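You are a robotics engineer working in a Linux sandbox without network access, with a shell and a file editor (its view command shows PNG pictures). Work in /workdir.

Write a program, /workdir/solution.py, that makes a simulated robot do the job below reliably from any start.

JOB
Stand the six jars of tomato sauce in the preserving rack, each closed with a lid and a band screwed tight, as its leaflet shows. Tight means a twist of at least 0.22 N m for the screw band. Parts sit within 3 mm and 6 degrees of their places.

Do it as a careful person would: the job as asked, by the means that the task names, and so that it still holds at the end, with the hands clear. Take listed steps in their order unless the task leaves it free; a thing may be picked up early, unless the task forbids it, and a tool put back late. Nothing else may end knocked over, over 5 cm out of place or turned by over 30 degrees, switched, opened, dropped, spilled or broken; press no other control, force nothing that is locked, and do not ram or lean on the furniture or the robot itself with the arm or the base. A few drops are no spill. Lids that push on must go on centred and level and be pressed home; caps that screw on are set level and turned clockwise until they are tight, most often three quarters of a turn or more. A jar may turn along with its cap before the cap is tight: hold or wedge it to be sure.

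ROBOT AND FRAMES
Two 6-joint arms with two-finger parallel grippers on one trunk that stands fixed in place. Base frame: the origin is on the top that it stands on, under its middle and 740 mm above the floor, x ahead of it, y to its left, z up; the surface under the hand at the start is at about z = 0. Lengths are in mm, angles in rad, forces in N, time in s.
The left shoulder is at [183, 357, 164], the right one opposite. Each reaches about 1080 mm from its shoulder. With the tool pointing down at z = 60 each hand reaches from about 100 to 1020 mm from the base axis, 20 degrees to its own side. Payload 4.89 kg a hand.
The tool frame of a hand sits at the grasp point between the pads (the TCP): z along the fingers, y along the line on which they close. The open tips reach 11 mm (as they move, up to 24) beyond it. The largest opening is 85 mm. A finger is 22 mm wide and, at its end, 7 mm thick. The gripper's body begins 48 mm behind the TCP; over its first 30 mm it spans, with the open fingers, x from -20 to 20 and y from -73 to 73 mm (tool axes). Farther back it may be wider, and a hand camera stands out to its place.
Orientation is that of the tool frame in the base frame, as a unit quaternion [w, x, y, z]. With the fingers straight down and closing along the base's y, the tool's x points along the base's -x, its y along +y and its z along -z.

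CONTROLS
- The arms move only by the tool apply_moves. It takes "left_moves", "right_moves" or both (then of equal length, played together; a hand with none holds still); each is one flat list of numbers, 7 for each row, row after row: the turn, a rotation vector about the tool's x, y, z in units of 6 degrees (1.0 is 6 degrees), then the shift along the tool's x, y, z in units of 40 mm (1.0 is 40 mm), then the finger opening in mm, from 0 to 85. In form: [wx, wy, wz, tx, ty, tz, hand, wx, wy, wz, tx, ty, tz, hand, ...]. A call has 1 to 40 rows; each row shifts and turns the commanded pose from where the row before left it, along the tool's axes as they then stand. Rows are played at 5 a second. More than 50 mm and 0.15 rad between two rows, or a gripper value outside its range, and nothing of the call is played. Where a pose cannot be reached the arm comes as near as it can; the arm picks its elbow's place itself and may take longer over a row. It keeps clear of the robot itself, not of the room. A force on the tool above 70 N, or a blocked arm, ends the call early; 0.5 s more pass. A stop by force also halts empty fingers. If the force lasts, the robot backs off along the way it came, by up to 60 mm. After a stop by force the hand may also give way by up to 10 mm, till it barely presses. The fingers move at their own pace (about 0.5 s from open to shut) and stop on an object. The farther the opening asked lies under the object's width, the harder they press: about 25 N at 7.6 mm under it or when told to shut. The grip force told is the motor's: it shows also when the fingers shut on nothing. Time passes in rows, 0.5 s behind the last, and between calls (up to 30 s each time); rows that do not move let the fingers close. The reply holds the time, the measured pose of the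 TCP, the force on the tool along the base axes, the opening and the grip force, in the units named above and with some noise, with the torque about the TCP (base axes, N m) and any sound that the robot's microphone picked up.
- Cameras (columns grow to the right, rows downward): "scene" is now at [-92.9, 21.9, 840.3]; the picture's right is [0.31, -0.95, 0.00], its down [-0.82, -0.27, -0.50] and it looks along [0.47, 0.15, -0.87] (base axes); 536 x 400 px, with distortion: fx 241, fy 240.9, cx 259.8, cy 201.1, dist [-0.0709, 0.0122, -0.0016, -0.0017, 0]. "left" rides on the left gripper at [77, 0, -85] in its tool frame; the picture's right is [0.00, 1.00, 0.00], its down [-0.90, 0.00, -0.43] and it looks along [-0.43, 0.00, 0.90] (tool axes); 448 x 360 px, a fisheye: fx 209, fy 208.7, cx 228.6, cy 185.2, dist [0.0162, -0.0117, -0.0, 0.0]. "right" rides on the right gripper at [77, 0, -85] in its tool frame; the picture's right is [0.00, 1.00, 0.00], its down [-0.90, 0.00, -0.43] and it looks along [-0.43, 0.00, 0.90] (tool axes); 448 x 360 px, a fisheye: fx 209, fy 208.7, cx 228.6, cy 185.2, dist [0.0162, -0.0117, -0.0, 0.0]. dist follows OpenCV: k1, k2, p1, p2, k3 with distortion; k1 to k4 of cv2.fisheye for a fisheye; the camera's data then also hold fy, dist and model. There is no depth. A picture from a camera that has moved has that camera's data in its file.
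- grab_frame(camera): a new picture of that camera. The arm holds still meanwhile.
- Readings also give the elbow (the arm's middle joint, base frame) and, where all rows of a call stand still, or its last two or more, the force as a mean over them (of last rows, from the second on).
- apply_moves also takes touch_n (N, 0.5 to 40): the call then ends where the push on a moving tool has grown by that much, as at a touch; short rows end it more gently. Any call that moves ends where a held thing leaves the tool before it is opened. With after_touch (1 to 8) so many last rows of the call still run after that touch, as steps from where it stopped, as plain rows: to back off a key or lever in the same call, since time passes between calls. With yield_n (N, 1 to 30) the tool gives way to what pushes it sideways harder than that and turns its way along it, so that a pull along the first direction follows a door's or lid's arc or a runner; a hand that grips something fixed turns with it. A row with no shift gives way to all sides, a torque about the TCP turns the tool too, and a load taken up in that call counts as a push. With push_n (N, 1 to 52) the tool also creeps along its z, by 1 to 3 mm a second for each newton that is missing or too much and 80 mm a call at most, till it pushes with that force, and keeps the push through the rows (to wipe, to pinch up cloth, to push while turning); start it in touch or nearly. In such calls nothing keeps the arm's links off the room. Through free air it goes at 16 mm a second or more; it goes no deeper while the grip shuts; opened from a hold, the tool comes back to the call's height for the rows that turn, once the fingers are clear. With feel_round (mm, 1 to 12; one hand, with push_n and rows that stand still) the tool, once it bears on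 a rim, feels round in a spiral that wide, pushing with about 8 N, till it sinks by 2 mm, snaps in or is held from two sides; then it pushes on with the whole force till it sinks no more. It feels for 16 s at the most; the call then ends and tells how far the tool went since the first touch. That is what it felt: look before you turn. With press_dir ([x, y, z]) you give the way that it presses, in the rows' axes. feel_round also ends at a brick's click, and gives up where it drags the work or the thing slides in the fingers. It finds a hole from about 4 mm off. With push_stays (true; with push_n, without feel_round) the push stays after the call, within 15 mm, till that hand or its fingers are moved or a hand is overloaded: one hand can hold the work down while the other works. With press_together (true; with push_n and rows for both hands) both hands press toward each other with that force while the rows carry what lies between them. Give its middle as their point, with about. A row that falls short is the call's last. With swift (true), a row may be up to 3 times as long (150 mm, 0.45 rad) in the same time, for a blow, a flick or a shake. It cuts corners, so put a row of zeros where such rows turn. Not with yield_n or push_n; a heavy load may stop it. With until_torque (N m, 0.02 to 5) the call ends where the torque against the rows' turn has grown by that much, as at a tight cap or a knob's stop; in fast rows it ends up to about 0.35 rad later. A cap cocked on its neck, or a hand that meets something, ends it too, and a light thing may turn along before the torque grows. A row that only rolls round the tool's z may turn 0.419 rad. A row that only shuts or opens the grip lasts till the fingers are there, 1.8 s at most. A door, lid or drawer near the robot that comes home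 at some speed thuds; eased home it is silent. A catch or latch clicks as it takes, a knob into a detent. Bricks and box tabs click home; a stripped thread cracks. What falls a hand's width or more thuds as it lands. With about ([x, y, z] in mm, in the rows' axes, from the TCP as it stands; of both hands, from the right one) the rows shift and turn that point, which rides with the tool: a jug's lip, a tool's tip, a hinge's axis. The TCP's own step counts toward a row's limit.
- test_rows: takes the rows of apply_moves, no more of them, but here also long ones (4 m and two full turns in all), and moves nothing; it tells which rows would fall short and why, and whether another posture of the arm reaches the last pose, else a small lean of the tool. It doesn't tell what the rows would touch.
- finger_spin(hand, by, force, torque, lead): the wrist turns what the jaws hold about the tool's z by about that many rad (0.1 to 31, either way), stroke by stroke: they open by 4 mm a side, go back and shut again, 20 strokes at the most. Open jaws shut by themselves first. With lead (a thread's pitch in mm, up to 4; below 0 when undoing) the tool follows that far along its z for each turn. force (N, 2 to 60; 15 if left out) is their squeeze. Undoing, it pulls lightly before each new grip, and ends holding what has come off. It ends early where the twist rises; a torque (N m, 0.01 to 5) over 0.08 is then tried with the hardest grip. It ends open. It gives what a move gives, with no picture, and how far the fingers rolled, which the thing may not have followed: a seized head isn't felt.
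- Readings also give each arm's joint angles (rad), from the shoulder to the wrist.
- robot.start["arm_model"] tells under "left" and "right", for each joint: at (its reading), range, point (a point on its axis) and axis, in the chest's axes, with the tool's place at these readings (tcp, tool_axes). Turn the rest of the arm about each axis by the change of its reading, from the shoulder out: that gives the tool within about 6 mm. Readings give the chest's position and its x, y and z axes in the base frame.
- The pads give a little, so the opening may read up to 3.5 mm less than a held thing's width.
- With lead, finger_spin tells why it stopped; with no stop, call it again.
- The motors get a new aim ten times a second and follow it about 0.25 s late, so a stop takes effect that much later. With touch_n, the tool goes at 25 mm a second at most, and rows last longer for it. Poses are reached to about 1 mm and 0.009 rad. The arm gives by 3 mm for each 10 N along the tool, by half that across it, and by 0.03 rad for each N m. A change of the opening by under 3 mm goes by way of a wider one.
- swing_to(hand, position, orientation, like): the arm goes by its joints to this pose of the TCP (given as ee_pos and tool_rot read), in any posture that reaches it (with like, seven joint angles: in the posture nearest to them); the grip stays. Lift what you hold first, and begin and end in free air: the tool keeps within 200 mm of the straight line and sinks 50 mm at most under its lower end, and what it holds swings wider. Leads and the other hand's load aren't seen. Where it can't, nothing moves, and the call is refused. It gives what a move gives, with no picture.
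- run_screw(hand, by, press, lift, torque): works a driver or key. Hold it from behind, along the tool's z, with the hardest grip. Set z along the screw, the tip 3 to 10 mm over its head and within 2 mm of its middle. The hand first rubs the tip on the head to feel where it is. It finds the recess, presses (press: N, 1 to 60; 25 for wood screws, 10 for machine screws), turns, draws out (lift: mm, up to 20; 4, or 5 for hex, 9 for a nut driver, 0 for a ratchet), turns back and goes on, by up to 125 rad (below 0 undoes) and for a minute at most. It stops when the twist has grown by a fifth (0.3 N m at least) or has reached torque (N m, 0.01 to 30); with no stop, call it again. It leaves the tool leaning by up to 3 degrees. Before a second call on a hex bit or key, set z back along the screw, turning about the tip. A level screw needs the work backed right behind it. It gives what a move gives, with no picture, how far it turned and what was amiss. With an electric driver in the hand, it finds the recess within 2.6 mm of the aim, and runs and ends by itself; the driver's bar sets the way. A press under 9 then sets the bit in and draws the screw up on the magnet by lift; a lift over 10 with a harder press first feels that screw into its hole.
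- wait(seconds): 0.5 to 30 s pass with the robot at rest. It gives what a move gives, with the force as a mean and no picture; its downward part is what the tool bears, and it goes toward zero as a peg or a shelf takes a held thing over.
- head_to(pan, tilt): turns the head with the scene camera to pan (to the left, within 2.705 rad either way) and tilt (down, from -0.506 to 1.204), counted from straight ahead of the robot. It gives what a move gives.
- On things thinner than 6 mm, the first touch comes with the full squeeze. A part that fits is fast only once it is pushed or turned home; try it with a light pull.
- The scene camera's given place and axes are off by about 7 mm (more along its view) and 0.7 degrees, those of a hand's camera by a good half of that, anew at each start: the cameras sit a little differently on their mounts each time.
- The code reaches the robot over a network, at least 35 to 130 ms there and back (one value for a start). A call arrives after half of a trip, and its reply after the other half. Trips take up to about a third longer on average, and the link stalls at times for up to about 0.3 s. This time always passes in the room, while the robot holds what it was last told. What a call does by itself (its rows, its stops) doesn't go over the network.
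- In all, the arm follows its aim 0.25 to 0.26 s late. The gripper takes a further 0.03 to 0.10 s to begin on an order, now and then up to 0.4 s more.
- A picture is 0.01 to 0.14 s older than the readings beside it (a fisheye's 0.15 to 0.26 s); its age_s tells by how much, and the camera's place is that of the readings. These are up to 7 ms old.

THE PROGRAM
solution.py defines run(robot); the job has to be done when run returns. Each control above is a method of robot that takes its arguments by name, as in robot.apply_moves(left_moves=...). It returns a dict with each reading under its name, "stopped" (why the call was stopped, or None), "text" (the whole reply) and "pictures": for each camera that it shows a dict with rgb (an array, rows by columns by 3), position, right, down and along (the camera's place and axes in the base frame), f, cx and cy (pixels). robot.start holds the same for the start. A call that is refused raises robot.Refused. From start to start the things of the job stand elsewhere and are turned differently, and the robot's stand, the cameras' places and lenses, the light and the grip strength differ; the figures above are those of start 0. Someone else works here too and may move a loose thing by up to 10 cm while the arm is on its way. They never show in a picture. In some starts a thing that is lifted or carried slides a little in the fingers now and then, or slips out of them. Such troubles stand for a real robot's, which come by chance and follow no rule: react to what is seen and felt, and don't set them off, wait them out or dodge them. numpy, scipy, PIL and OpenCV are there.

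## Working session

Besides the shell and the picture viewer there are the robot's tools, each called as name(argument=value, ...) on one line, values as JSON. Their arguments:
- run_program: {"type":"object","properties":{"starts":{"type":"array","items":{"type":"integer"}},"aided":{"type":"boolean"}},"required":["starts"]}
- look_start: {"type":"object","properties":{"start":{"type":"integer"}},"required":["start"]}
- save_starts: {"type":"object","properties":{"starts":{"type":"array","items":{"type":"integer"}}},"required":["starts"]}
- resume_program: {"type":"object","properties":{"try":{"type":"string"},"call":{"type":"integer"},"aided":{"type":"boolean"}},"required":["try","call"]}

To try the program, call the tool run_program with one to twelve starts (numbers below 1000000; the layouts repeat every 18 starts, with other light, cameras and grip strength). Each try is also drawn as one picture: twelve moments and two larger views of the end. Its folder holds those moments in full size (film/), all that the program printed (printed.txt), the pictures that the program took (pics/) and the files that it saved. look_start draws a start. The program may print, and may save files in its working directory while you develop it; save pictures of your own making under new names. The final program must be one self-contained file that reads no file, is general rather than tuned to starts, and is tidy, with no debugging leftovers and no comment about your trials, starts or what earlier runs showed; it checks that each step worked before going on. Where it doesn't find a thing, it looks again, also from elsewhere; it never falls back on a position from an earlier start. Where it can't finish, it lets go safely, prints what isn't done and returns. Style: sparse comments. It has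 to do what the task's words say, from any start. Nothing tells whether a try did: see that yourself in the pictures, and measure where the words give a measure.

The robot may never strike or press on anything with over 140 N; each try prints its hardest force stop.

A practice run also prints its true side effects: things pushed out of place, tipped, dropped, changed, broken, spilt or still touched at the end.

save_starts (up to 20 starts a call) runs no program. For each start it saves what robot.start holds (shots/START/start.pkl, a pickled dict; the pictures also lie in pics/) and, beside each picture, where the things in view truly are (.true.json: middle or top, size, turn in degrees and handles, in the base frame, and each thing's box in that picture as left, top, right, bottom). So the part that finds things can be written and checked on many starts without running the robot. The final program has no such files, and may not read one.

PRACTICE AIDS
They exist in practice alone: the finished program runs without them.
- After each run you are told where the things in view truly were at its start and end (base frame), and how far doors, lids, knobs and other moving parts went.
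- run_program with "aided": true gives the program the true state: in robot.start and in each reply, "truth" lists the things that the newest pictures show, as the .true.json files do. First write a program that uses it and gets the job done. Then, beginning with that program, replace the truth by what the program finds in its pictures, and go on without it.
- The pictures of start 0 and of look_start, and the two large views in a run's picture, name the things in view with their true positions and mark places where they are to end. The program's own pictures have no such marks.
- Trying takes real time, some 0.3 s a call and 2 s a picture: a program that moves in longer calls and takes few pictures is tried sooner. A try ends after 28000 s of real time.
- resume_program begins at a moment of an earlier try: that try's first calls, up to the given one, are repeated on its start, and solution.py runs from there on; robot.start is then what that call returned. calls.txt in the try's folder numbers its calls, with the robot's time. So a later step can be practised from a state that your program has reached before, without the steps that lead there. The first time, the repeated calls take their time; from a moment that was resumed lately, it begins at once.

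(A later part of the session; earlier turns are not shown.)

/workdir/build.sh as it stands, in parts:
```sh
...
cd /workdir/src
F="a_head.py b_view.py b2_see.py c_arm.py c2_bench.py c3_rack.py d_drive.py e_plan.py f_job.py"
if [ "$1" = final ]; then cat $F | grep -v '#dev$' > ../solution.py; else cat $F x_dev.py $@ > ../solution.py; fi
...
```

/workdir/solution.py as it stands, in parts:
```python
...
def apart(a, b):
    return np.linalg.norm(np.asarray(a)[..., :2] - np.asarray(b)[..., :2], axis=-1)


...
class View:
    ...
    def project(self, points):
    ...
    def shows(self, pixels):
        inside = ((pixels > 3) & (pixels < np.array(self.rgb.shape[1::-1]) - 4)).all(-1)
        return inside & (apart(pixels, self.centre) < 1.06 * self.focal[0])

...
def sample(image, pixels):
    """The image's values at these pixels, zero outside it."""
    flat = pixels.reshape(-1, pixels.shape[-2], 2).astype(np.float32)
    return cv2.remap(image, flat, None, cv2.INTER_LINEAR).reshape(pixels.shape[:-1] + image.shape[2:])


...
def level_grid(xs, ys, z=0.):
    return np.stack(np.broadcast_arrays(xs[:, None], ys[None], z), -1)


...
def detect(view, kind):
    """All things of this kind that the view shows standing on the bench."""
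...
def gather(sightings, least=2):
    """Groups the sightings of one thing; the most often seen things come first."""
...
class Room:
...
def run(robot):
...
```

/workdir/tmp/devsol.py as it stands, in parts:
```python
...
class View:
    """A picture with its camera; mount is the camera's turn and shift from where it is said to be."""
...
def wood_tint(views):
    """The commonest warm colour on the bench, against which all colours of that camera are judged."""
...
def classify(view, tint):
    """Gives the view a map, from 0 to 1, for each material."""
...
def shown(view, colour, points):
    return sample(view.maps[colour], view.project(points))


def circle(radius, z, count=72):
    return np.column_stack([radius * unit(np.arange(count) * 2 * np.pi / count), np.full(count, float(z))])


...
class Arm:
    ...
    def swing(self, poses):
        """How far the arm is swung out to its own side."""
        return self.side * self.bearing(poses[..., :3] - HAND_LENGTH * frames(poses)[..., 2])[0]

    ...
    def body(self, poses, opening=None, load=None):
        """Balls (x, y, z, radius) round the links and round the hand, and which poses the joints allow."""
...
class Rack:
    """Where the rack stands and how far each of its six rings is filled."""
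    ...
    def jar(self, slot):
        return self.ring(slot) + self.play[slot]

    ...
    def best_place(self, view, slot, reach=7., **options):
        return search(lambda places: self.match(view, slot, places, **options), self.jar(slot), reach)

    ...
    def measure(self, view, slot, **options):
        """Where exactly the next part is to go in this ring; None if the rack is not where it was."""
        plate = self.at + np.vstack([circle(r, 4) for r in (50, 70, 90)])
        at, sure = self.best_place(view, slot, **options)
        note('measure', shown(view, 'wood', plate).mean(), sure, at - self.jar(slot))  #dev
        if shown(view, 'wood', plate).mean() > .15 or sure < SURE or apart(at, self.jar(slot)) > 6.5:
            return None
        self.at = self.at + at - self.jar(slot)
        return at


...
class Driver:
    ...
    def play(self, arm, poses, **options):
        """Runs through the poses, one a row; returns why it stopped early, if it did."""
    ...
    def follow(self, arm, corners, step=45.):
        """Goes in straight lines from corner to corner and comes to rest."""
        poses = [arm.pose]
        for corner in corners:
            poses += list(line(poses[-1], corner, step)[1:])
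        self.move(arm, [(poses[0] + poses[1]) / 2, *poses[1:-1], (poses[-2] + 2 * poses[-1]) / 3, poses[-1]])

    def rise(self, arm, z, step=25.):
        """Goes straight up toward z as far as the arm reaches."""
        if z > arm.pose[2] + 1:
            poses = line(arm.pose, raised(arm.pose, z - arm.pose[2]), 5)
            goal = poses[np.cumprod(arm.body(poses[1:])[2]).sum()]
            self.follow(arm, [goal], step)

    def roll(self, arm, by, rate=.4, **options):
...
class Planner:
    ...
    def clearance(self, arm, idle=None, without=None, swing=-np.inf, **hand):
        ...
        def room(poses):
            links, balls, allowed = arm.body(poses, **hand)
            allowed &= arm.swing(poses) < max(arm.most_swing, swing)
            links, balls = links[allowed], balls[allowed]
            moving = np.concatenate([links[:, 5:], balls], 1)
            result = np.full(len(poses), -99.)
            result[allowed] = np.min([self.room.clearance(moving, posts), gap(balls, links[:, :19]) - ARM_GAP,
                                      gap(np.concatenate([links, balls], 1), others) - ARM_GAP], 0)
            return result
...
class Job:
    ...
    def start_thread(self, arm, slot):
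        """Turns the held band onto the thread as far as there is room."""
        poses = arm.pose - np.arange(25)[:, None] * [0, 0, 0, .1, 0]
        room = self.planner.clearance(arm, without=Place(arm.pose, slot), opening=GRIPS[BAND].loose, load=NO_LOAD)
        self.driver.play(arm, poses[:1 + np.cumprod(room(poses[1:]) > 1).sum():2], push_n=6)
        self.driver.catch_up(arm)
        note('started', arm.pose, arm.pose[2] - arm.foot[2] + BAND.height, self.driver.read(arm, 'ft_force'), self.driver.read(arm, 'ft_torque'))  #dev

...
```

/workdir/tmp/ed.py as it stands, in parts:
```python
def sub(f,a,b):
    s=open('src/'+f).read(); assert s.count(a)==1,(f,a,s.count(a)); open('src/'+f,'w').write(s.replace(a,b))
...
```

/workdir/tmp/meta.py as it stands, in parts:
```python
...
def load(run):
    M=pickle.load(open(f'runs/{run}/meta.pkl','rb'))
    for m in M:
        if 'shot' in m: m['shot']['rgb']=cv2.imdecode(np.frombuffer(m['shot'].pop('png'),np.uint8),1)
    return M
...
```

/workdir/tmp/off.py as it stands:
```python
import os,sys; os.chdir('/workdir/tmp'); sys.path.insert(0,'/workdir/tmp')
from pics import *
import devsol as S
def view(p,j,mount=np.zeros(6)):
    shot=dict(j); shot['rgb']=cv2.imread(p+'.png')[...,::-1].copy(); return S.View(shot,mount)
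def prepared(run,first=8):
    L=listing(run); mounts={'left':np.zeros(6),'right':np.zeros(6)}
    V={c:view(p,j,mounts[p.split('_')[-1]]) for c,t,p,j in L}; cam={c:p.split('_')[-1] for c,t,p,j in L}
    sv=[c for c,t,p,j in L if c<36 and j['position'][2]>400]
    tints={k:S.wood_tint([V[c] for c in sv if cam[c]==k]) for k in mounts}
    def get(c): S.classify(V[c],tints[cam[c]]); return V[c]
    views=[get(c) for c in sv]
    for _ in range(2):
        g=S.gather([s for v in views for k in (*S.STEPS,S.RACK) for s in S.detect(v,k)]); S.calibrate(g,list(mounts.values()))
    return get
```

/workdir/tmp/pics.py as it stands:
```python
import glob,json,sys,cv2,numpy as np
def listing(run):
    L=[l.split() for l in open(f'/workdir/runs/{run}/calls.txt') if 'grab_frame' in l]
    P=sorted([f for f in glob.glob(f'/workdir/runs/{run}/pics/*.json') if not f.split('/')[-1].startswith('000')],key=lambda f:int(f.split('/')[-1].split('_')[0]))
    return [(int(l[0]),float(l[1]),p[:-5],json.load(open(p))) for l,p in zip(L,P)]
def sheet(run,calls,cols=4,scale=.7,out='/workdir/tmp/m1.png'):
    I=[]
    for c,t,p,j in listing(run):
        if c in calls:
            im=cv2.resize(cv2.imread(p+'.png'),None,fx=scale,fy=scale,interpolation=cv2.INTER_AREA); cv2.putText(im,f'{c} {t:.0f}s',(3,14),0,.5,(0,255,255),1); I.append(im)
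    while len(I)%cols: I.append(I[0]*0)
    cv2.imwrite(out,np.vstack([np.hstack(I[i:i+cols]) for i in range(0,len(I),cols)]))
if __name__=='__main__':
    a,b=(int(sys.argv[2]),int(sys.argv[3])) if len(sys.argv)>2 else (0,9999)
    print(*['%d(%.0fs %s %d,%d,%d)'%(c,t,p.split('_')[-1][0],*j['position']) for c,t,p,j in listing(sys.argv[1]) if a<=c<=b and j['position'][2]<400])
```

```bash
cd /workdir/tmp; python3 - <<'E'
from off import *
get=prepared('037_start82')
r=S.Rack(); r.filled=[3,3,2,3,3,3]
for c in (711,752,763):
    r.at=np.array([335.,51,0]); r.turn=np.radians(22); v=get(c)
    plate=r.at+np.vstack([S.circle(q,4) for q in (50,70,90)])
    print(c,S.shown(v,'wood',plate).mean().round(2),[(lambda a,s:((a-r.jar(4))[:2].round(1),round(float(s),2)))(*r.best_place(v,4,band_top=t)) for t in (85,89,94)])
sheet('037_start82',(698,711,752),3,1)
E
cd ..; awk '$1>697 && $1<716' runs/037_start82/calls.txt | sed 's/ s apply_moves//' | tr '\n' ';'; python3 tmp/st4.py 27 | tail -5 | cut -c1-400; cat tmp/st4.py
```

```text
711 0.04 [(array([-2.1,  5.6]), 0.14), (array([-1.1,  4.4]), 0.13), (array([-1.1,  2.7]), 0.12)]
752 0.05 [(array([-1.9, -0.5]), 0.48), (array([0.4, 0.5]), 0.44), (array([1.6, 3. ]), 0.29)]
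763 0.05 [(array([0.7, 1.7]), 0.48), (array([3.2, 2.8]), 0.45), (array([4.9, 5.8]), 0.25)]
698 915.7 s grab_frame;699 915.9 s test_rows;700 917.9;701 919.1;702 920.1;703 921.1;704 923.0;705 925.8;706 927.6;707 928.8;708 930.0;709 933.8;710 934.8;711 934.9 s grab_frame;712 936.5;713 937.6;714 937.8 s test_rows;715 943.5;start68 | 3.8 0.3 [4:32,31,29] | 3.9 1.4 0.2 [3:28,26,33] | 3.7 0.6 [6:23,33,26] | 3.7 0.5 [4:27,30,40] | 4.0 0.7 [5:32,36,28] | 4.6 1.1 0.3 [3:39,28,31]
start69 | 5.2 1.7 0.3 [3:31,33,28] | 4.0 0.6 [4:29,31,31] | 4.8 1.4 0.0 [3:29,33,35] | 4.0 0.8 [6:33,25,34] | 4.6 0.6 [8:29,27,30] | 4.1 0.8 [9:28,25,31]
start70 | 5.0 1.8 0.2 [12:26,23,30] | 4.2 0.9 [7:35,29,33] | 4.0 0.4 [12:24,30,25] 0.0 [7:29,25,26] | 3.9 0.7 [7:31,31,33] | 4.4 1.0 0.9 [7:29,23,30] | 4.8 1.6 0.1 [3:27,27,36]
start71 | 3.7 0.6 [4:28,33,33] | 3.9 0.7 [6:30,25,29] | 5.0 1.7 0.2 [3:29,26,27] | 3.7 0.4 [6:29,26,31] | 4.0 0.6 [5:24,30,33] | 4.9 1.6 0.3 [5:26,24,30]
start72 | 10.4 3.9 0.4 [5:20,23,38] | 4.9 1.7 0.4 [8:23,29,24] | 5.0 1.5 0.0 0.2 [5:22,26,39] | 4.6 1.1 0.2 [3:32,38,32] | 4.0 1.1 0.4 [3:29,30,26] | 4.0 0.4 [6:25,24,33]
import glob,re,sys,numpy as np
for f in sorted(glob.glob('runs/*/log.txt')):
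    if int(f[5:8])<int(sys.argv[1]): continue
    L=[l.split() for l in open(f) if re.match(r'\d+ c',l)]; out=[]; tw=[]
    for w in L+[['0','0','0','transfer']]:
        if w[3]=='twist' and w[5]!='0': tw.append(float(w[8].strip(']')))
        if w[3] in('band','transfer') and tw: out.append('[%d:%s]'%(len(tw),','.join('%d'%round(100*t) for t in tw[-3:]))); tw=[]
        if w[3]=='band' and w[4]=='top': out.append('%.1f'%(float(w[5])-85))
        if w[3]=='started': out.append('|')
    if out: print(f[9:-8],*out)
```

View /workdir/tmp/m1.png

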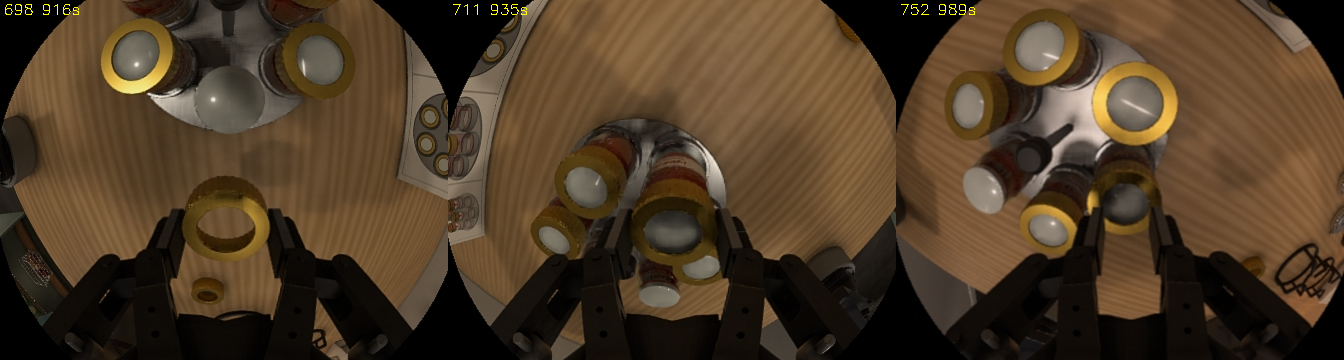

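```bash
cd /workdir && python3 - <<'E'
open('solution.py','w').write('''def run(robot):
    s = robot.start
    print(s['left_ee_pos'], s['left_opening'], s['left_joint angles'], s['left_tool_rot'])
''')
E
```

```text
(no output)
```

resume_program(try="037_start82", call=707)

```text
start 82: the program ran to its end; ended at 929 s after 0 calls; force stops 0; side effects: none; picture: runs/038_start82/film.png
truly, at the start (base frame, mm): preserving rack middle [333.0, 50.0, 52.0], turned -97.0 degrees; sauce jar middle [137.0, 220.0, 35.0], turned -60.0 degrees; jar lid middle [496.0, -129.0, 8.0], turned 171.0 degrees; sauce jar middle [237.0, 387.0, 35.0], turned -163.0 degrees; jar lid middle [345.0, -109.0, 8.0], turned -96.0 degrees; sauce jar middle [477.0, 216.0, 35.0], turned -90.0 degrees; jar lid middle [422.0, -137.0, 8.0], turned -93.0 degrees; sauce jar middle [223.0, 243.0, 35.0], turned -76.0 degrees; jar lid middle [151.0, -309.0, 8.0], turned 180.0 degrees; sauce jar middle [345.0, 282.0, 35.0], turned -39.0 degrees; jar lid middle [276.0, -126.0, 8.0], turned -100.0 degrees; sauce jar middle [466.0, 310.0, 35.0], turned -156.0 degrees; jar lid middle [379.0, -219.0, 8.0], turned -133.0 degrees; screw band middle [361.0, 370.0, 11.0], turned -117.0 degrees; screw band middle [346.0, 477.0, 11.0], turned 165.0 degrees; screw band middle [504.0, 393.0, 11.0], turned 109.0 degrees
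truly, at the end (base frame, mm): preserving rack middle [335.0, 51.0, 52.0], turned -98.0 degrees; sauce jar middle [273.0, 27.0, 39.0], turned 69.0 degrees; jar lid middle [396.0, 78.0, 75.0], turned 33.0 degrees; sauce jar middle [387.0, 8.0, 39.0], turned 96.0 degrees; jar lid middle [274.0, 26.0, 75.0], turned 4.0 degrees; sauce jar middle [397.0, 78.0, 39.0], turned 94.0 degrees; jar lid middle [386.0, 8.0, 75.0], turned 136.0 degrees; sauce jar middle [343.0, 118.0, 39.0], turned 44.0 degrees; jar lid middle [279.0, 91.0, 76.0], turned 50.0 degrees; sauce jar middle [280.0, 92.0, 39.0], turned 28.0 degrees; jar lid middle [327.0, -15.0, 76.0], turned 158.0 degrees; sauce jar middle [326.0, -15.0, 39.0], turned 68.0 degrees; jar lid middle [343.0, 118.0, 75.0], turned -72.0 degrees; screw band middle [343.0, 118.0, 74.0], turned 47.0 degrees; screw band middle [326.0, -15.0, 79.0], turned -90.0 degrees; screw band middle [397.0, 78.0, 74.0], turned 132.0 degrees
[327.7, -14.3, 95.6] 59.1 [0.757, 0.201, 0.0, 2.04, 2.243, 1.58, -2.941] [-0.003, 0.962, -0.274, 0.004]
```

```bash
cd /workdir && cp tmp/final_037.py solution.py && cd tmp && python3 - <<'E'
from off import *
run='037_start84'; get=prepared(run); L=listing(run)
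sv=[]; cur=[]
for c,t,p,j in L:
    if j['position'][2]>400:
        if cur and (c-cur[-1]>9 or (p.endswith('left') and last.endswith('right'))): sv.append(cur); cur=[]
        cur.append(c); last=p
sv.append(cur)
from scipy import ndimage
for calls in sv:
    views=[get(c) for c in calls]
    g=S.gather([s for v in views for s in S.detect(v,S.JAR)])
    cells=S.level_grid(S.Room.X,S.Room.Y,26.)
    px=[v.project(cells) for v in views]
    red=np.sum([S.sample(v.maps['red'],p)>.55 for v,p in zip(views,px)],0)/np.maximum(np.sum([v.shows(p) for v,p in zip(views,px)],0),3)
    red=ndimage.uniform_filter(red,4)
    pk=np.argwhere((red==ndimage.maximum_filter(red,7))&(red>.12))
    print(calls[0],len(calls),[(*[int(x) for x in q[0].at[:2]],len(q),round(float(np.mean([s.support for s in q])),2)) for q in g],'|',[(*[int(x) for x in cells[a,b][:2]],round(float(red[a,b]),2)) for a,b in pk if S.apart(cells[a,b],[311,36])>110])
E
```

```text
6 8 [(217, 205, 7, 0.88), (87, 273, 6, 0.79), (415, 401, 6, 0.86), (324, 217, 6, 0.91), (300, 498, 5, 0.82), (399, 298, 5, 0.88)] | [(80, 280, 0.74), (220, 210, 0.8), (300, 500, 0.68), (300, 510, 0.68), (330, 220, 0.77), (400, 300, 0.66), (420, 410, 0.79), (880, 40, 0.13), (880, 50, 0.13), (880, 150, 0.16), (890, -60, 0.12), (890, -50, 0.12), (890, 40, 0.13), (890, 50, 0.13)]
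140 8 [(87, 273, 6, 0.79), (407, 403, 6, 0.87), (299, 498, 5, 0.85)] | [(80, 280, 0.75), (300, 510, 0.7), (410, 410, 0.8), (870, 40, 0.13), (880, -60, 0.12), (880, 40, 0.13), (880, 50, 0.13), (890, 160, 0.17), (890, 260, 0.12)]
195 8 [(87, 273, 6, 0.77), (299, 498, 5, 0.87), (522, 273, 2, 0.52)] | [(80, 280, 0.76), (300, 500, 0.7), (300, 510, 0.7), (540, 280, 0.53), (780, 130, 0.12), (880, 260, 0.14), (890, 30, 0.12), (890, 40, 0.12), (890, 180, 0.12)]
244 9 [(87, 273, 7, 0.73), (298, 498, 6, 0.88), (516, 267, 2, 0.52)] | [(80, 280, 0.65), (300, 510, 0.73), (530, 280, 0.52), (530, 290, 0.52), (540, 270, 0.52), (780, 130, 0.15), (890, 150, 0.18)]
286 9 [(298, 498, 6, 0.9), (86, 273, 6, 0.73), (523, 271, 2, 0.55)] | [(80, 280, 0.67), (300, 510, 0.73), (540, 270, 0.52), (750, 120, 0.13), (760, 120, 0.13), (890, 140, 0.15), (890, 150, 0.15)]
333 9 [(87, 273, 6, 0.76), (298, 498, 5, 0.86), (515, 267, 2, 0.55)] | [(80, 280, 0.62), (300, 510, 0.78), (540, 270, 0.53), (770, 260, 0.16)]
433 8 [] | [(540, 270, 0.52), (880, 40, 0.13), (880, 50, 0.13), (880, 150, 0.16), (890, -60, 0.12), (890, 40, 0.13), (890, 50, 0.13), (890, 260, 0.13)]
471 8 [] | [(540, 270, 0.53), (740, 250, 0.13), (770, 210, 0.13), (870, 60, 0.18), (870, 160, 0.22), (890, -40, 0.13)]
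509 8 [] | [(540, 270, 0.59), (880, -70, 0.12), (890, 30, 0.19), (890, 120, 0.12)]
547 8 [(523, 270, 2, 0.53)] | [(540, 270, 0.53), (870, 150, 0.14), (880, 50, 0.18), (890, -50, 0.12)]
584 9 [(516, 267, 2, 0.52)] | [(530, 290, 0.51), (890, 140, 0.16), (890, 150, 0.16)]
637 9 [(513, 271, 2, 0.61)] | [(530, 270, 0.55), (530, 280, 0.55), (790, 140, 0.12), (890, 150, 0.14)]
691 9 [(510, 268, 3, 0.57)] | [(530, 270, 0.58), (760, 130, 0.13), (890, 140, 0.14), (890, 150, 0.14)]
```

```bash
cd /workdir && cmp solution.py tmp/final_037.py && diff -r src tmp/src_037 && echo same && cat > tmp/e36.py <<'E'
import sys; sys.path.insert(0,'tmp')
from ed import *
sub('d_drive.py','''            goal = poses[np.cumprod(arm.body(poses[1:])[2]).sum()]
            self.follow(arm, [goal], step)
''','''            allowed = arm.body(poses)[2]
            self.follow(arm, [poses[np.cumprod(allowed[1:] | ~allowed[0]).sum()]], step)
''')
sub('e_plan.py','''            allowed &= arm.swing(poses) < max(arm.most_swing, swing)
''','''            allowed = allowed & (arm.swing(poses) < max(arm.most_swing, swing)) | (poses == arm.pose).all(1)
''')
sub('f_job.py','''        self.driver.play(arm, poses[:1 + np.cumprod(room(poses[1:]) > 1).sum():2], push_n=6)
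''','''        self.driver.play(arm, poses[:1 + np.cumprod(room(poses[2:]) > 1).sum():2], push_n=6)
''')
sub('f_job.py','np.arange(25)[:, None] * [0, 0, 0, .1, 0]','np.arange(26)[:, None] * [0, 0, 0, .1, 0]')
sub('c3_rack.py',"plate).mean() > .15 or","plate).mean() > .25 or")
E
python3 tmp/e36.py && ./build.sh && cp solution.py tmp/devsol.py && cp tmp/final_037.py solution.py; cd tmp; python3 - <<'E'
import pickle,glob,cv2,numpy as np
import devsol as S
worst=[]
for f in sorted(glob.glob('/workdir/runs/030*/meta.pkl')+glob.glob('/workdir/runs/027*/meta.pkl')+glob.glob('/workdir/runs/024*/meta.pkl')):
    M=pickle.load(open(f,'rb')); views=[]
    for e in M[:9]:
        if e['parts']: break
        shot=dict(e['shot']); shot['rgb']=cv2.imdecode(np.frombuffer(shot['png'],np.uint8),1)
        v=S.View(shot,[m for m in M[9:] if m['cam']==e['cam']][0]['mount'] if any(m['cam']==e['cam'] for m in M[9:]) else np.zeros(6)); v.cam=e['cam']; views.append(v)
    for v in views: S.classify(v,S.wood_tint([w for w in views if w.cam==v.cam]))
    g=S.gather([s for v in views for s in S.detect(v,S.JAR)])
    cells=S.level_grid(S.Room.X,S.Room.Y,26.)
    px=[v.project(cells) for v in views]
    red=np.sum([S.sample(v.maps['red'],p)>.55 for v,p in zip(views,px)],0)/np.maximum(np.sum([v.shows(p) for v,p in zip(views,px)],0),3)
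    red=S.ndimage.uniform_filter(red,4)
    for q in g: red[S.apart(cells,q[0].at)<60]=0
    k=np.unravel_index(red.argmax(),red.shape)
    print(f[14:-9],len(g),sorted((len(q),round(float(np.median([s.support for s in q])),2)) for q in g)[:2],'min support %.2f'%min(np.median([s.support for s in q]) for q in g),'other red',cells[k][:2],red.max().round(2))
E
```

```text
same
024_start37 6 [(4, 0.94), (5, 0.75)] min support 0.72 other red [210. 660.] 0.2
024_start39 6 [(3, 0.64), (5, 0.81)] min support 0.64 other red [120. 340.] 0.18
024_start40 6 [(4, 0.91), (5, 0.66)] min support 0.66 other red [770.  70.] 0.17
024_start41 6 [(3, 0.84), (4, 0.88)] min support 0.84 other red [ 530. -900.] 0.33
024_start42 6 [(5, 0.86), (5, 0.88)] min support 0.78 other red [120. 300.] 0.22
024_start48 6 [(5, 0.72), (5, 0.8)] min support 0.72 other red [300. 560.] 0.2
027_start55 6 [(2, 0.96), (5, 0.72)] min support 0.66 other red [660. 600.] 0.18
027_start56 6 [(4, 0.69), (4, 0.8)] min support 0.69 other red [550. 380.] 0.18
027_start59 6 [(4, 0.81), (4, 0.89)] min support 0.73 other red [ 520. -900.] 0.33
027_start61 6 [(5, 0.72), (5, 0.8)] min support 0.70 other red [230. 650.] 0.25
027_start62 6 [(4, 0.91), (5, 0.67)] min support 0.67 other red [840.  20.] 0.16
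027_start64 6 [(5, 0.72), (5, 0.78)] min support 0.66 other red [880.  80.] 0.16
027_start65 6 [(5, 0.73), (5, 0.84)] min support 0.73 other red [320. 530.] 0.15
027_start67 6 [(5, 0.72), (5, 0.78)] min support 0.72 other red [130. 540.] 0.17
030_start57 6 [(4, 0.7), (5, 0.8)] min support 0.70 other red [460. 500.] 0.16
030_start58 6 [(4, 0.94), (5, 0.72)] min support 0.72 other red [780.  70.] 0.16
030_start60 6 [(5, 0.84), (5, 0.91)] min support 0.81 other red [ 860. -190.] 0.17
030_start63 6 [(5, 0.56), (5, 0.73)] min support 0.56 other red [110. 320.] 0.2
030_start66 6 [(5, 0.78), (5, 0.78)] min support 0.78 other red [890. 160.] 0.19
030_start68 6 [(4, 0.75), (5, 0.83)] min support 0.65 other red [220. 530.] 0.17
030_start69 6 [(5, 0.7), (5, 0.73)] min support 0.70 other red [890. 120.] 0.16
030_start70 6 [(5, 0.72), (5, 0.77)] min support 0.72 other red [870. -20.] 0.19
030_start71 6 [(5, 0.7), (5, 0.73)] min support 0.70 other red [770.  40.] 0.16
030_start72 6 [(4, 0.81), (5, 0.72)] min support 0.72 other red [ 90. 610.] 0.25
```

```bash
cd /workdir && ls && wc -l src/*.py solution.py && cat build.sh && diff <(cat tmp/final_037.py) solution.py && echo same
```

```text
__pycache__
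build.sh
lg.sh
log.txt
pics
runs
shots
solution.py
src
start0
tmp
    29 src/a_head.py
   215 src/b2_see.py
    51 src/b_view.py
    37 src/c2_bench.py
    94 src/c3_rack.py
   175 src/c_arm.py
   115 src/d_drive.py
   268 src/e_plan.py
   448 src/f_job.py
    12 src/x_base.py
    66 src/x_dev.py
    33 src/x_exp.py
    64 src/x_survey.py
  1404 solution.py
  3011 total
#!/bin/bash
cd /workdir/src
F="a_head.py b_view.py b2_see.py c_arm.py c2_bench.py c3_rack.py d_drive.py e_plan.py f_job.py"
if [ "$1" = final ]; then cat $F | grep -v '#dev$' > ../solution.py; else cat $F x_dev.py $@ > ../solution.py; fi
python3 -m py_compile ../solution.py
same
```

```bash
cd /workdir && cat src/f_job.py
```

```text
# ---------------------------------------------------------------- the job

THREAD_LEAD, BAND_TOP, TIGHT, TWIST_MARGIN, HARD_PRESS = 4., 85., .22, .24, 52.
TIP_OPENING, TIP_LENGTH, SIDE_GIVE, HALF_JAR_WEIGHT = 28., 23.5, .15, 1.25
CARRY_HEIGHT, CLOSE_LOOKS, MOST_TRIES = 26., 3, 7


class Job:
    def __init__(self, robot):
        self.robot, self.driver = robot, Driver(robot)
        self.planner = Planner(self.driver)
        self.room, self.rack = self.planner.room, self.planner.rack
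        self.mounts = {arm.name: np.zeros(6) for arm in self.driver.arms}
        self.close_looks = dict.fromkeys(self.mounts, 0)
        self.tints, self.landmarks, self.walls = {}, [], np.zeros(2)
        self.band_tops, self.unfastened = np.full(6, BAND_TOP + 4), set()

    def picture(self, arm):
        self.driver.move(arm, [arm.pose] * 2)
        return View(self.robot.grab_frame(camera=arm.name)['pictures'][arm.name], self.mounts[arm.name])

    def look(self, arm):
        view = self.picture(arm)
        classify(view, self.tints[arm.name])
        return view

    def reach(self, arm, goal):
        """Goes to the goal if there is a way."""
        self.driver.catch_up(arm)
        corners = self.planner.route(arm, arm.unwound(goal))
        if corners is not None:
            self.driver.follow(arm, corners, 45 if arm.held is None else 30)
        return corners is not None

    def go(self, arm, goal):
        if not self.reach(arm, goal):
            raise Trouble(f'the {arm.name} hand finds no way')

    def park(self, arm, bearing=0.):
        goal = arm.parked(bearing)
        if np.linalg.norm(arm.pose[:3] - goal[:3]) > 10 and not self.reach(arm, goal):
            other = self.driver.other(arm)
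            self.go(other, other.parked(0))
            self.go(arm, goal)

    def bench_from_head(self, reply):
        view = View(reply['pictures']['scene'], np.zeros(6))
        classify(view, wood_tint([view]))
        for arm in self.driver.arms:
            blank_out(view, np.concatenate(arm.body(arm.pose[None])[:2], 1)[0])
        return bare_bench(view)

    def first_glance(self):
        """Takes the ends of the bench from the head's camera, turning the head if it has to."""
        bare = self.bench_from_head(self.robot.start)
        for pan in (0, .5, -.5):
            if bare.sum() < 1000:
                self.robot.head_to(pan=pan, tilt=1.)
                bare = self.bench_from_head(self.robot.grab_frame(camera='scene'))
        left_wall, self.room.back_wall = find_walls(bare, 10)
        self.room.left_wall = max(left_wall, self.driver.arms[0].base[1] + 100)

    def tour(self, shift):
        """Pictures of the whole bench from both hands."""
        self.room.set_heights(np.where(level_grid(Room.X, Room.Y)[..., 0] > 420, 240., 110.))
        stations = {'left': ((540, 230, -1.), (330, 240, 1.2), (520, 560, 1.3), (290, 520, -1.4)),
                    'right': ((540, 800, 1.), (300, 700, -.9), (330, 1000, 1.3))}
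        views = []
        for arm in self.driver.arms:
            self.park(self.driver.other(arm))
            self.driver.grip(arm, 85.)
            own = [self.picture(arm)] if arm.pose[2] > 500 else []
            for x, from_wall, yaw in stations[arm.name]:
                y = np.clip(self.room.left_wall - from_wall, -400, arm.base[1] + 560)
                if self.reach(arm, np.r_[np.array([x, y]) + self.planner.random.normal(0, shift, 2), 340, yaw, .3]):
                    own.append(self.picture(arm))
                    classify(own[-1], wood_tint(own))
                    self.room.left_wall = max(self.room.left_wall, find_walls(bare_bench(own[-1]))[0])
            if not own:
                raise Trouble(f'the {arm.name} hand gets no view of the bench')
            self.tints[arm.name] = wood_tint(own)
            for view in own:
                classify(view, self.tints[arm.name])
            views += own
        return views

    def survey(self, shift=0.):
        """Finds the rack, the loose parts and whatever else is in the way."""
        views, rack = self.tour(shift), self.rack
        kinds = STEPS if any(rack.filled) else (*STEPS, RACK)
        groups = gather([seen for view in views for kind in kinds for seen in detect(view, kind)])
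        if not self.landmarks and len(groups) > 5:
            calibrate(groups, list(self.mounts.values()))
            groups = gather([seen for view in views for kind in kinds for seen in detect(view, kind)])
            calibrate(groups, list(self.mounts.values()))
        self.landmarks += groups
        found = [Part(group[0].kind, np.median([seen.again() for seen in group], 0), group) for group in groups]
        rack.at = next((part.at for part in found if part.kind is RACK), rack.at)
        if rack.at is None or not any(rack.locate(view)
                                      for view in sorted(views, key=lambda view: apart(view.position, rack.at))):
            raise Trouble('the rack is not to be seen')
        loose = [[part for part in found if part.kind is kind and apart(part.at, rack.at) > 110] for kind in STEPS]
        self.planner.parts = [part for step, parts in enumerate(loose)
                              for part in parts[:sum(count <= step for count in rack.filled)]]
        bare = np.any([bare_bench(view) for view in views], 0)
        known = [post[:3] for post in self.planner.posts()] + [[*arm.base[:2], 100] for arm in self.driver.arms]
        self.walls = np.maximum(self.walls, find_walls(bare))
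        self.room.left_wall, self.room.back_wall = self.walls
        self.room.set_heights(guess_heights(bare, np.array(known + [[0, 0, 66]]) + [0, 0, 24]))
        note('survey', len(views), self.room.left_wall, self.room.back_wall, rack.at, np.degrees(rack.turn), [sum(p.kind is k for p in self.planner.parts) for k in STEPS], *self.mounts.values())  #dev

    def refine_mounts(self, arm, view):
        """Adds what a hand sees from close by to the calibration of its camera."""
        if self.close_looks[arm.name] < CLOSE_LOOKS:
            self.close_looks[arm.name] += 1
            for part in self.planner.parts:
                seen = fit(view, part.kind, part.at, 3)
                if part.sightings and seen and seen.support > .6 and apart(seen.at, part.at) < 4:
                    part.sightings.append(seen)
            calibrate(self.landmarks, list(self.mounts.values()))

    def find_rack(self, arm):
        self.driver.rise(arm, 200)
        for aside in (0, 1, -1, 2, -2):
            pose = np.r_[self.rack.at, arm.bearing(self.rack.at)[0] + aside, arm.pose[4]]
            if self.reach(arm, pose - np.r_[frames(pose) @ [77, 0, 270], 0, 0]):
                view = self.look(arm)
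                if self.rack.locate(view):
                    note('rack found', self.rack.at, np.degrees(self.rack.turn))  #dev
                    return view
        raise Trouble('the rack is not to be seen')

    def recount(self):
        """Looks in the rack for a part that is missing from the bench."""
        step = min(self.rack.filled)
        if step < 3 and sum(part.kind is STEPS[step] for part in self.planner.parts) < self.rack.filled.count(step):
            arm = min(self.driver.arms, key=lambda arm: apart(arm.base, self.rack.at))
            self.park(self.driver.other(arm))
            view = self.find_rack(arm)
            for place in self.planner.slots(STEPS[step]):
                if self.rack.shows_more(view, place.slot):
                    note('found in the rack', place.slot)  #dev
                    self.count_in(place.slot, self.rack.jar(place.slot))

    def count_in(self, slot, at):
        if self.rack.filled[slot]:
            self.unfastened.add(slot)
        self.rack.fill(slot, at)

    def holds_well(self, arm):
        return abs(self.driver.read(arm, 'opening') - 2 * arm.held.kind.radius + .6) < 2.8

    def still_holds(self, arm):
        return self.driver.read(arm, 'opening') > 2 * arm.held.kind.radius - 11

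    def check_grip(self, arm):
        if not self.holds_well(arm):
            raise Trouble(f'the {arm.held.kind.name} has slipped in the fingers')

    def pick(self, arm, part, pose):
        driver, kind, grip = self.driver, part.kind, GRIPS[part.kind]
        self.planner.tried.append((arm, kind, pose))
        arm.opening = grip.wide
        self.go(arm, self.planner.viewpoint(arm, self.planner.hover(arm, pose)))
        view = self.look(arm)
        self.refine_mounts(arm, view)
        at, sure = search(lambda places: outline_match(view, kind, places), part.at, 8.4)
        note('pick', kind.name, part.at, at - part.at, sure, truth_error(kind, at))  #dev
        if sure < SURE or apart(at, part.at) > 8:
            raise Trouble(f'a {kind.name} is no longer where it was')
        part.at, part.sightings = at, None
        pose = holding(kind, part.at, *pose[3:])
        self.go(arm, self.planner.hover(arm, pose))
        driver.follow(arm, [raised(pose, kind.height - grip.z + 17)], 25)
        view = self.look(arm)
        at, sure = search(lambda places: outline_match(view, kind, places), part.at, 8.4)
        note('last', kind.name, at - part.at, sure, truth_error(kind, at))  #dev
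        if sure < .15 or apart(at, part.at) > 8:
            raise Trouble(f'a {kind.name} is no longer between the fingers')
        driver.follow(arm, [pose], 15)
        driver.settle(arm, pose)
        driver.grip(arm, 2 * kind.radius - 14)
        driver.move(arm, [pose] * 2)
        self.planner.parts.remove(part)
        arm.take(part, *driver.measured(arm))
        note('took', driver.read(arm, 'opening'), driver.read(arm, 'finger_force'), driver.read(arm, 'ft_force'), arm.foot)  #dev
        if not self.holds_well(arm):
            self.let_go(arm)
            raise Trouble(f'the fingers have missed a {kind.name}')
        driver.rise(arm, pose[2] + CARRY_HEIGHT, 16)
        self.check_grip(arm)

    def over(self, arm, foot, pose):
        """The pose, turned like this one, that brings the held part's foot to this place."""
        return np.r_[foot - frames(pose) @ arm.foot, pose[3:]]

    def lower(self, arm, pose):
        """Lowers the held part till it stands in its place; pose is where that should be."""
        driver, kind, grip = self.driver, arm.held.kind, GRIPS[arm.held.kind]
        near = raised(pose, grip.entry - grip.seat + 4)
        self.go(arm, raised(near, 10))
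        driver.follow(arm, [near])
        driver.settle(arm, near)
        high = driver.touch(arm, pose[2] - 9, 5) - pose[2]
        if high > grip.slack:
            high = driver.touch(arm, pose[2] - 9, 14) - pose[2]
        if high > grip.slack:
            driver.feel_in(arm)
            high = driver.touch(arm, pose[2] - 9, 5) - pose[2]
        note('lowered', high, driver.read(arm, 'ee_pos') - pose[:3])  #dev
        if not self.still_holds(arm):
            raise Trouble(f'the {kind.name} has slipped out of the fingers')
        if not (-np.inf < high <= grip.slack or kind is not JAR and self.fast_on_jar(arm)):
            raise Trouble(f'the {kind.name} does not go into its place')

    def fast_on_jar(self, arm):
        """Tries the held part with a light pull, and sets the jar down again if that comes along."""
        level = arm.pose[2]
        self.driver.rise(arm, level + 10, 5)
        fast = self.driver.weigh(arm) > HALF_JAR_WEIGHT
        note('pulled', fast)  #dev
        if fast:
            self.driver.touch(arm, level - 3)
        return fast

    def foot_of(self, arm):
        position, axes = self.driver.measured(arm)
        return (position + axes @ arm.foot) * [1, 1, 0]

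    def let_go(self, arm):
        opening = GRIPS[arm.held.kind].loose
        arm.drop()
        self.driver.grip(arm, opening)
        self.driver.rise(arm, self.planner.hover(arm, arm.pose)[2], 20)

    def set_down(self, arm, spots):
        """Stands the held part on the first of the spots that it can be brought to, or else where it is."""
        part = arm.held
        for spot in spots:
            poses, cost = self.planner.holds(arm, part.kind, spot, (arm.held_pitch,))
            if np.isfinite(cost[0]) and self.reach(arm, self.over(arm, spot.at + 32 * UP, poses[0])):
                break
        self.driver.touch(arm, self.over(arm, -6 * UP, arm.pose)[2], 5)
        part.at = self.foot_of(arm)
        self.let_go(arm)
        self.planner.parts.append(part)

    def aim_at_slot(self, arm):
        """Brings the held part up to the rack and measures the place where it is to go."""
        kind, grip, overviews = arm.held.kind, GRIPS[arm.held.kind], []
        for _ in range(3):
            options = [(place, *self.planner.holds(arm, kind, place, (arm.held_pitch,)))
                       for place in self.planner.slots(kind)]
            place, poses, cost = min(options, key=lambda option: option[2][0] + apart(option[0].at, arm.pose) / 200)
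            if not np.isfinite(cost[0]):
                break
            self.go(arm, self.planner.viewpoint(arm, raised(poses[0], grip.entry - grip.seat + 14)))
            self.check_grip(arm)
            for view in (self.look(arm), *overviews):
                at = self.rack.measure(view, place.slot)
                note('seat', place.slot, poses[0], arm.pose, at is not None and (at - place.at, truth_error(kind, at, True)))  #dev
                if at is not None:
                    self.planner.tried.append((arm, kind, poses[0]))
                    return place.slot, self.over(arm, at + grip.seat * UP, poses[0])
            overviews = [self.find_rack(arm)]
        raise Trouble(f'no place in the rack is found for the {kind.name}')

    def fit_part(self, arm):
        kind = arm.held.kind
        slot, pose = self.aim_at_slot(arm)
        self.lower(arm, pose)
        if kind is BAND:
            self.start_thread(arm, slot)
        self.count_in(slot, self.foot_of(arm))
        self.let_go(arm)
        if kind is LID:
            self.press_lid(arm, slot)

    def press_lid(self, arm, slot):
        driver = self.driver
        corner = frames(arm.pose) @ [-FINGER_SIDE * np.sign(round(arm.pose[4], 1)), 0, TIP_LENGTH]
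        pose = np.r_[self.rack.jar(slot) + (GRIPS[LID].seat + LID.height) * UP - corner, arm.pose[3:]]
        arm.opening = 16.
        driver.follow(arm, [raised(pose, 11)])
        high = driver.touch(arm, pose[2] - 6, 12) - pose[2]
        if high > 2.5:
            driver.feel_in(arm)
            high = driver.touch(arm, pose[2] - 6, 12) - pose[2]
        note('lid pressed', high)  #dev
        driver.rise(arm, pose[2] + 35, 12)
        if not -1.5 < high < 2.5:
            raise Trouble('a lid does not sit home')
        self.unfastened.remove(slot)

    def start_thread(self, arm, slot):
        """Turns the held band onto the thread as far as there is room."""
        poses = arm.pose - np.arange(26)[:, None] * [0, 0, 0, .1, 0]
        room = self.planner.clearance(arm, without=Place(arm.pose, slot), opening=GRIPS[BAND].loose, load=NO_LOAD)
        self.driver.play(arm, poses[:1 + np.cumprod(room(poses[2:]) > 1).sum():2], push_n=6)
        self.driver.catch_up(arm)
        note('started', arm.pose, arm.pose[2] - arm.foot[2] + BAND.height, self.driver.read(arm, 'ft_force'), self.driver.read(arm, 'ft_torque'))  #dev

    def run_down(self, arm, top, room):
        """Turns a band down lightly, or feels it over the lid's edge if it is caught there; returns its new top."""
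        driver = self.driver
        if top > BAND_TOP + 12:
            driver.feel_in(arm)
        else:
            driver.roll(arm, -min(2 * np.pi * (top - BAND_TOP) / THREAD_LEAD + .4, room), .3, push_n=8)
        note('ran', top, driver.read(arm, 'ee_pos'), driver.read(arm, 'ft_force'), driver.read(arm, 'ft_torque'))  #dev
        return driver.read(arm, 'ee_pos')[2] - TIP_LENGTH

    def twist_hard(self, arm, room, margin):
        """Holds the jar by pressing it onto the rack, and turns; returns the twist once that is enough.

        The readings are noisy: the fewer there are, the farther their mean has to lie above what is asked."""
        driver, level, twists, enough = self.driver, arm.pose[2], [], []
        for push, turn in [(18, 0), (35, 0), (HARD_PRESS, 0)] + [(HARD_PRESS, .3)] * int(min(room, 3.7) / .3):
            relieved = arm.pose + np.r_[SIDE_GIVE * driver.read(arm, 'ft_force')[:2], 0, 0, 0]
            stopped = driver.play(arm, np.linspace(relieved, relieved - [0, 0, 0, turn, 0], 5), push_n=push)
            note('twist', push, turn, driver.read(arm, 'ft_torque'), driver.read(arm, 'ft_force'), driver.read(arm, 'ee_pos'), driver.read(arm, 'opening'))  #dev
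            if stopped or driver.read(arm, 'ee_pos')[2] < level - 7:
                break
            twists.append(driver.read(arm, 'ft_torque')[2])
            means = {n: np.mean(twists[-n:]) for n in range(3, len(twists) - 2)}
            enough = [mean for n, mean in means.items() if mean > TIGHT + margin / n]
            if enough:
                break
        driver.play(arm, [arm.pose] * 3, push_n=8)
        return min(enough, default=None)

    def screw_down(self, arm, slot):
        """Turns the band by its top with the fingertips, first lightly till it is down, then hard."""
        driver = self.driver
        above = np.r_[self.rack.jar(slot) + (BAND_TOP + TIP_LENGTH + 16) * UP, 0, 0]
        arm.opening = TIP_OPENING
        first, last = self.planner.sweep(arm, slot, raised(above, -19))
        above[3] = first
        if apart(arm.pose, above) > 5 or not last - .1 < arm.pose[3] < first + .1 or abs(arm.pose[4]) > .05:
            self.go(arm, above)
        for stroke in range(10):
            driver.follow(arm, [np.r_[above[:3], arm.pose[3], 0]])
            driver.roll(arm, first - arm.pose[3])
            at = self.rack.measure(self.look(arm), slot, band_top=self.band_tops[slot])
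            note('band seen', slot, at is not None and (at[:2] - above[:2], truth_error(BAND, at, True)))  #dev
            if at is None:
                raise Trouble('a band is not where it was put')
            above[:2] = at[:2]
            near = raised(above, -10 if self.band_tops[slot] < BAND_TOP + 2 else -3)
            driver.follow(arm, [near])
            driver.settle(arm, near)
            top = driver.touch(arm, above[2] - 22) - TIP_LENGTH
            note('band top', top, first - last, driver.read(arm, 'ee_pos')[:2] - at[:2])  #dev
            if top < BAND_TOP - 3:
                raise Trouble('a band is not on its jar')
            if top > BAND_TOP + 1:
                top = self.run_down(arm, top, first - last)
            elif twist := self.twist_hard(arm, first - last, TWIST_MARGIN / max(stroke, 1) ** .7):
                print(f'The band in ring {slot + 1} is tight at {twist:.2f} N m.')
                self.unfastened.remove(slot)
            self.band_tops[slot] = top
            driver.catch_up(arm)
            driver.rise(arm, above[2], 8)
            if slot not in self.unfastened:
                return
        raise Trouble('a band does not get tight')

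    def fasten(self, slot):
        arm, park, pose = self.planner.turner(slot)
        self.park(self.driver.other(arm), park)
        if self.rack.filled[slot] == 3:
            self.screw_down(arm, slot)
        else:
            self.go(arm, raised(pose, 35))
            self.press_lid(arm, slot)

    def next_step(self):
        """Does the next thing that the leaflet asks for."""
        self.planner.fence(min(self.rack.filled) > 0)
        if self.unfastened:
            self.fasten(min(self.unfastened))
            return
        transfer = self.planner.fetch_in() if set(self.rack.filled) == {1} else None
        transfer = transfer or self.planner.next_transfer(STEPS[min(self.rack.filled)])
        arm = transfer.arm
        note('transfer', arm.name, transfer.park, transfer.cost, transfer.pick, transfer.place)  #dev
        self.park(self.driver.other(arm), transfer.park)
        self.pick(arm, transfer.part, transfer.pick)
        if transfer.place.slot is None:
            self.set_down(arm, [transfer.place])
        else:
            self.fit_part(arm)

    def free_hands(self):
        """Sets down what is held and lifts the hands off the work."""
        for arm in self.driver.arms:
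            self.driver.catch_up(arm)
            if arm.held and self.still_holds(arm):
                self.driver.rise(arm, arm.pose[2] + 25)
                self.set_down(arm, self.planner.spots(arm.pose))
            arm.drop()
            self.driver.rise(arm, TRAVEL_Z + 20, 12)

    def to_do(self):
        """What is not done yet, with the number of jars that it is missing for."""
        counts = [sum(count <= step for count in self.rack.filled) for step in range(3)]
        loose = [sum(self.rack.filled[slot] == count for slot in self.unfastened) for count in (2, 3)]
        return {'jars to stand in the rack': counts[0], 'lids to lay on': counts[1],
                'lids to press home': counts[1] + loose[0], 'bands to put on': counts[2],
                'bands to tighten': counts[2] + loose[1]}

    def work(self):
        self.first_glance()
        tries, sure = 0, False
        while left := sum(self.to_do().values()):
            try:
                if not sure:
                    self.free_hands()
                    self.survey(25. * (tries > 1))
                    self.recount()
                sure = True
                self.next_step()
            except (Trouble, self.robot.Refused) as trouble:
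                print(f'{trouble}; looking again')
                note('TROUBLE', trouble)  #dev
                sure = False
            tries = 0 if sum(self.to_do().values()) < left else tries + 1
            if tries > MOST_TRIES:
                raise Trouble('no further step succeeds')

    def finish(self):
        self.free_hands()
        for arm in sorted(self.driver.arms, key=lambda arm: arm.pose[2]):
            self.park(arm)


def run(robot):
    job = Job(robot)
    for stage in (job.work, job.finish):
        try:
            stage()
        except Exception as trouble:
            print(f'Giving up: {trouble}')
            note(traceback.format_exc())  #dev
    left = ', '.join(f'{what}: {count}' for what, count in job.to_do().items() if count)
    print(f'Not done - {left}.' if left else 'All six jars stand in the rack, closed and tight.')
```

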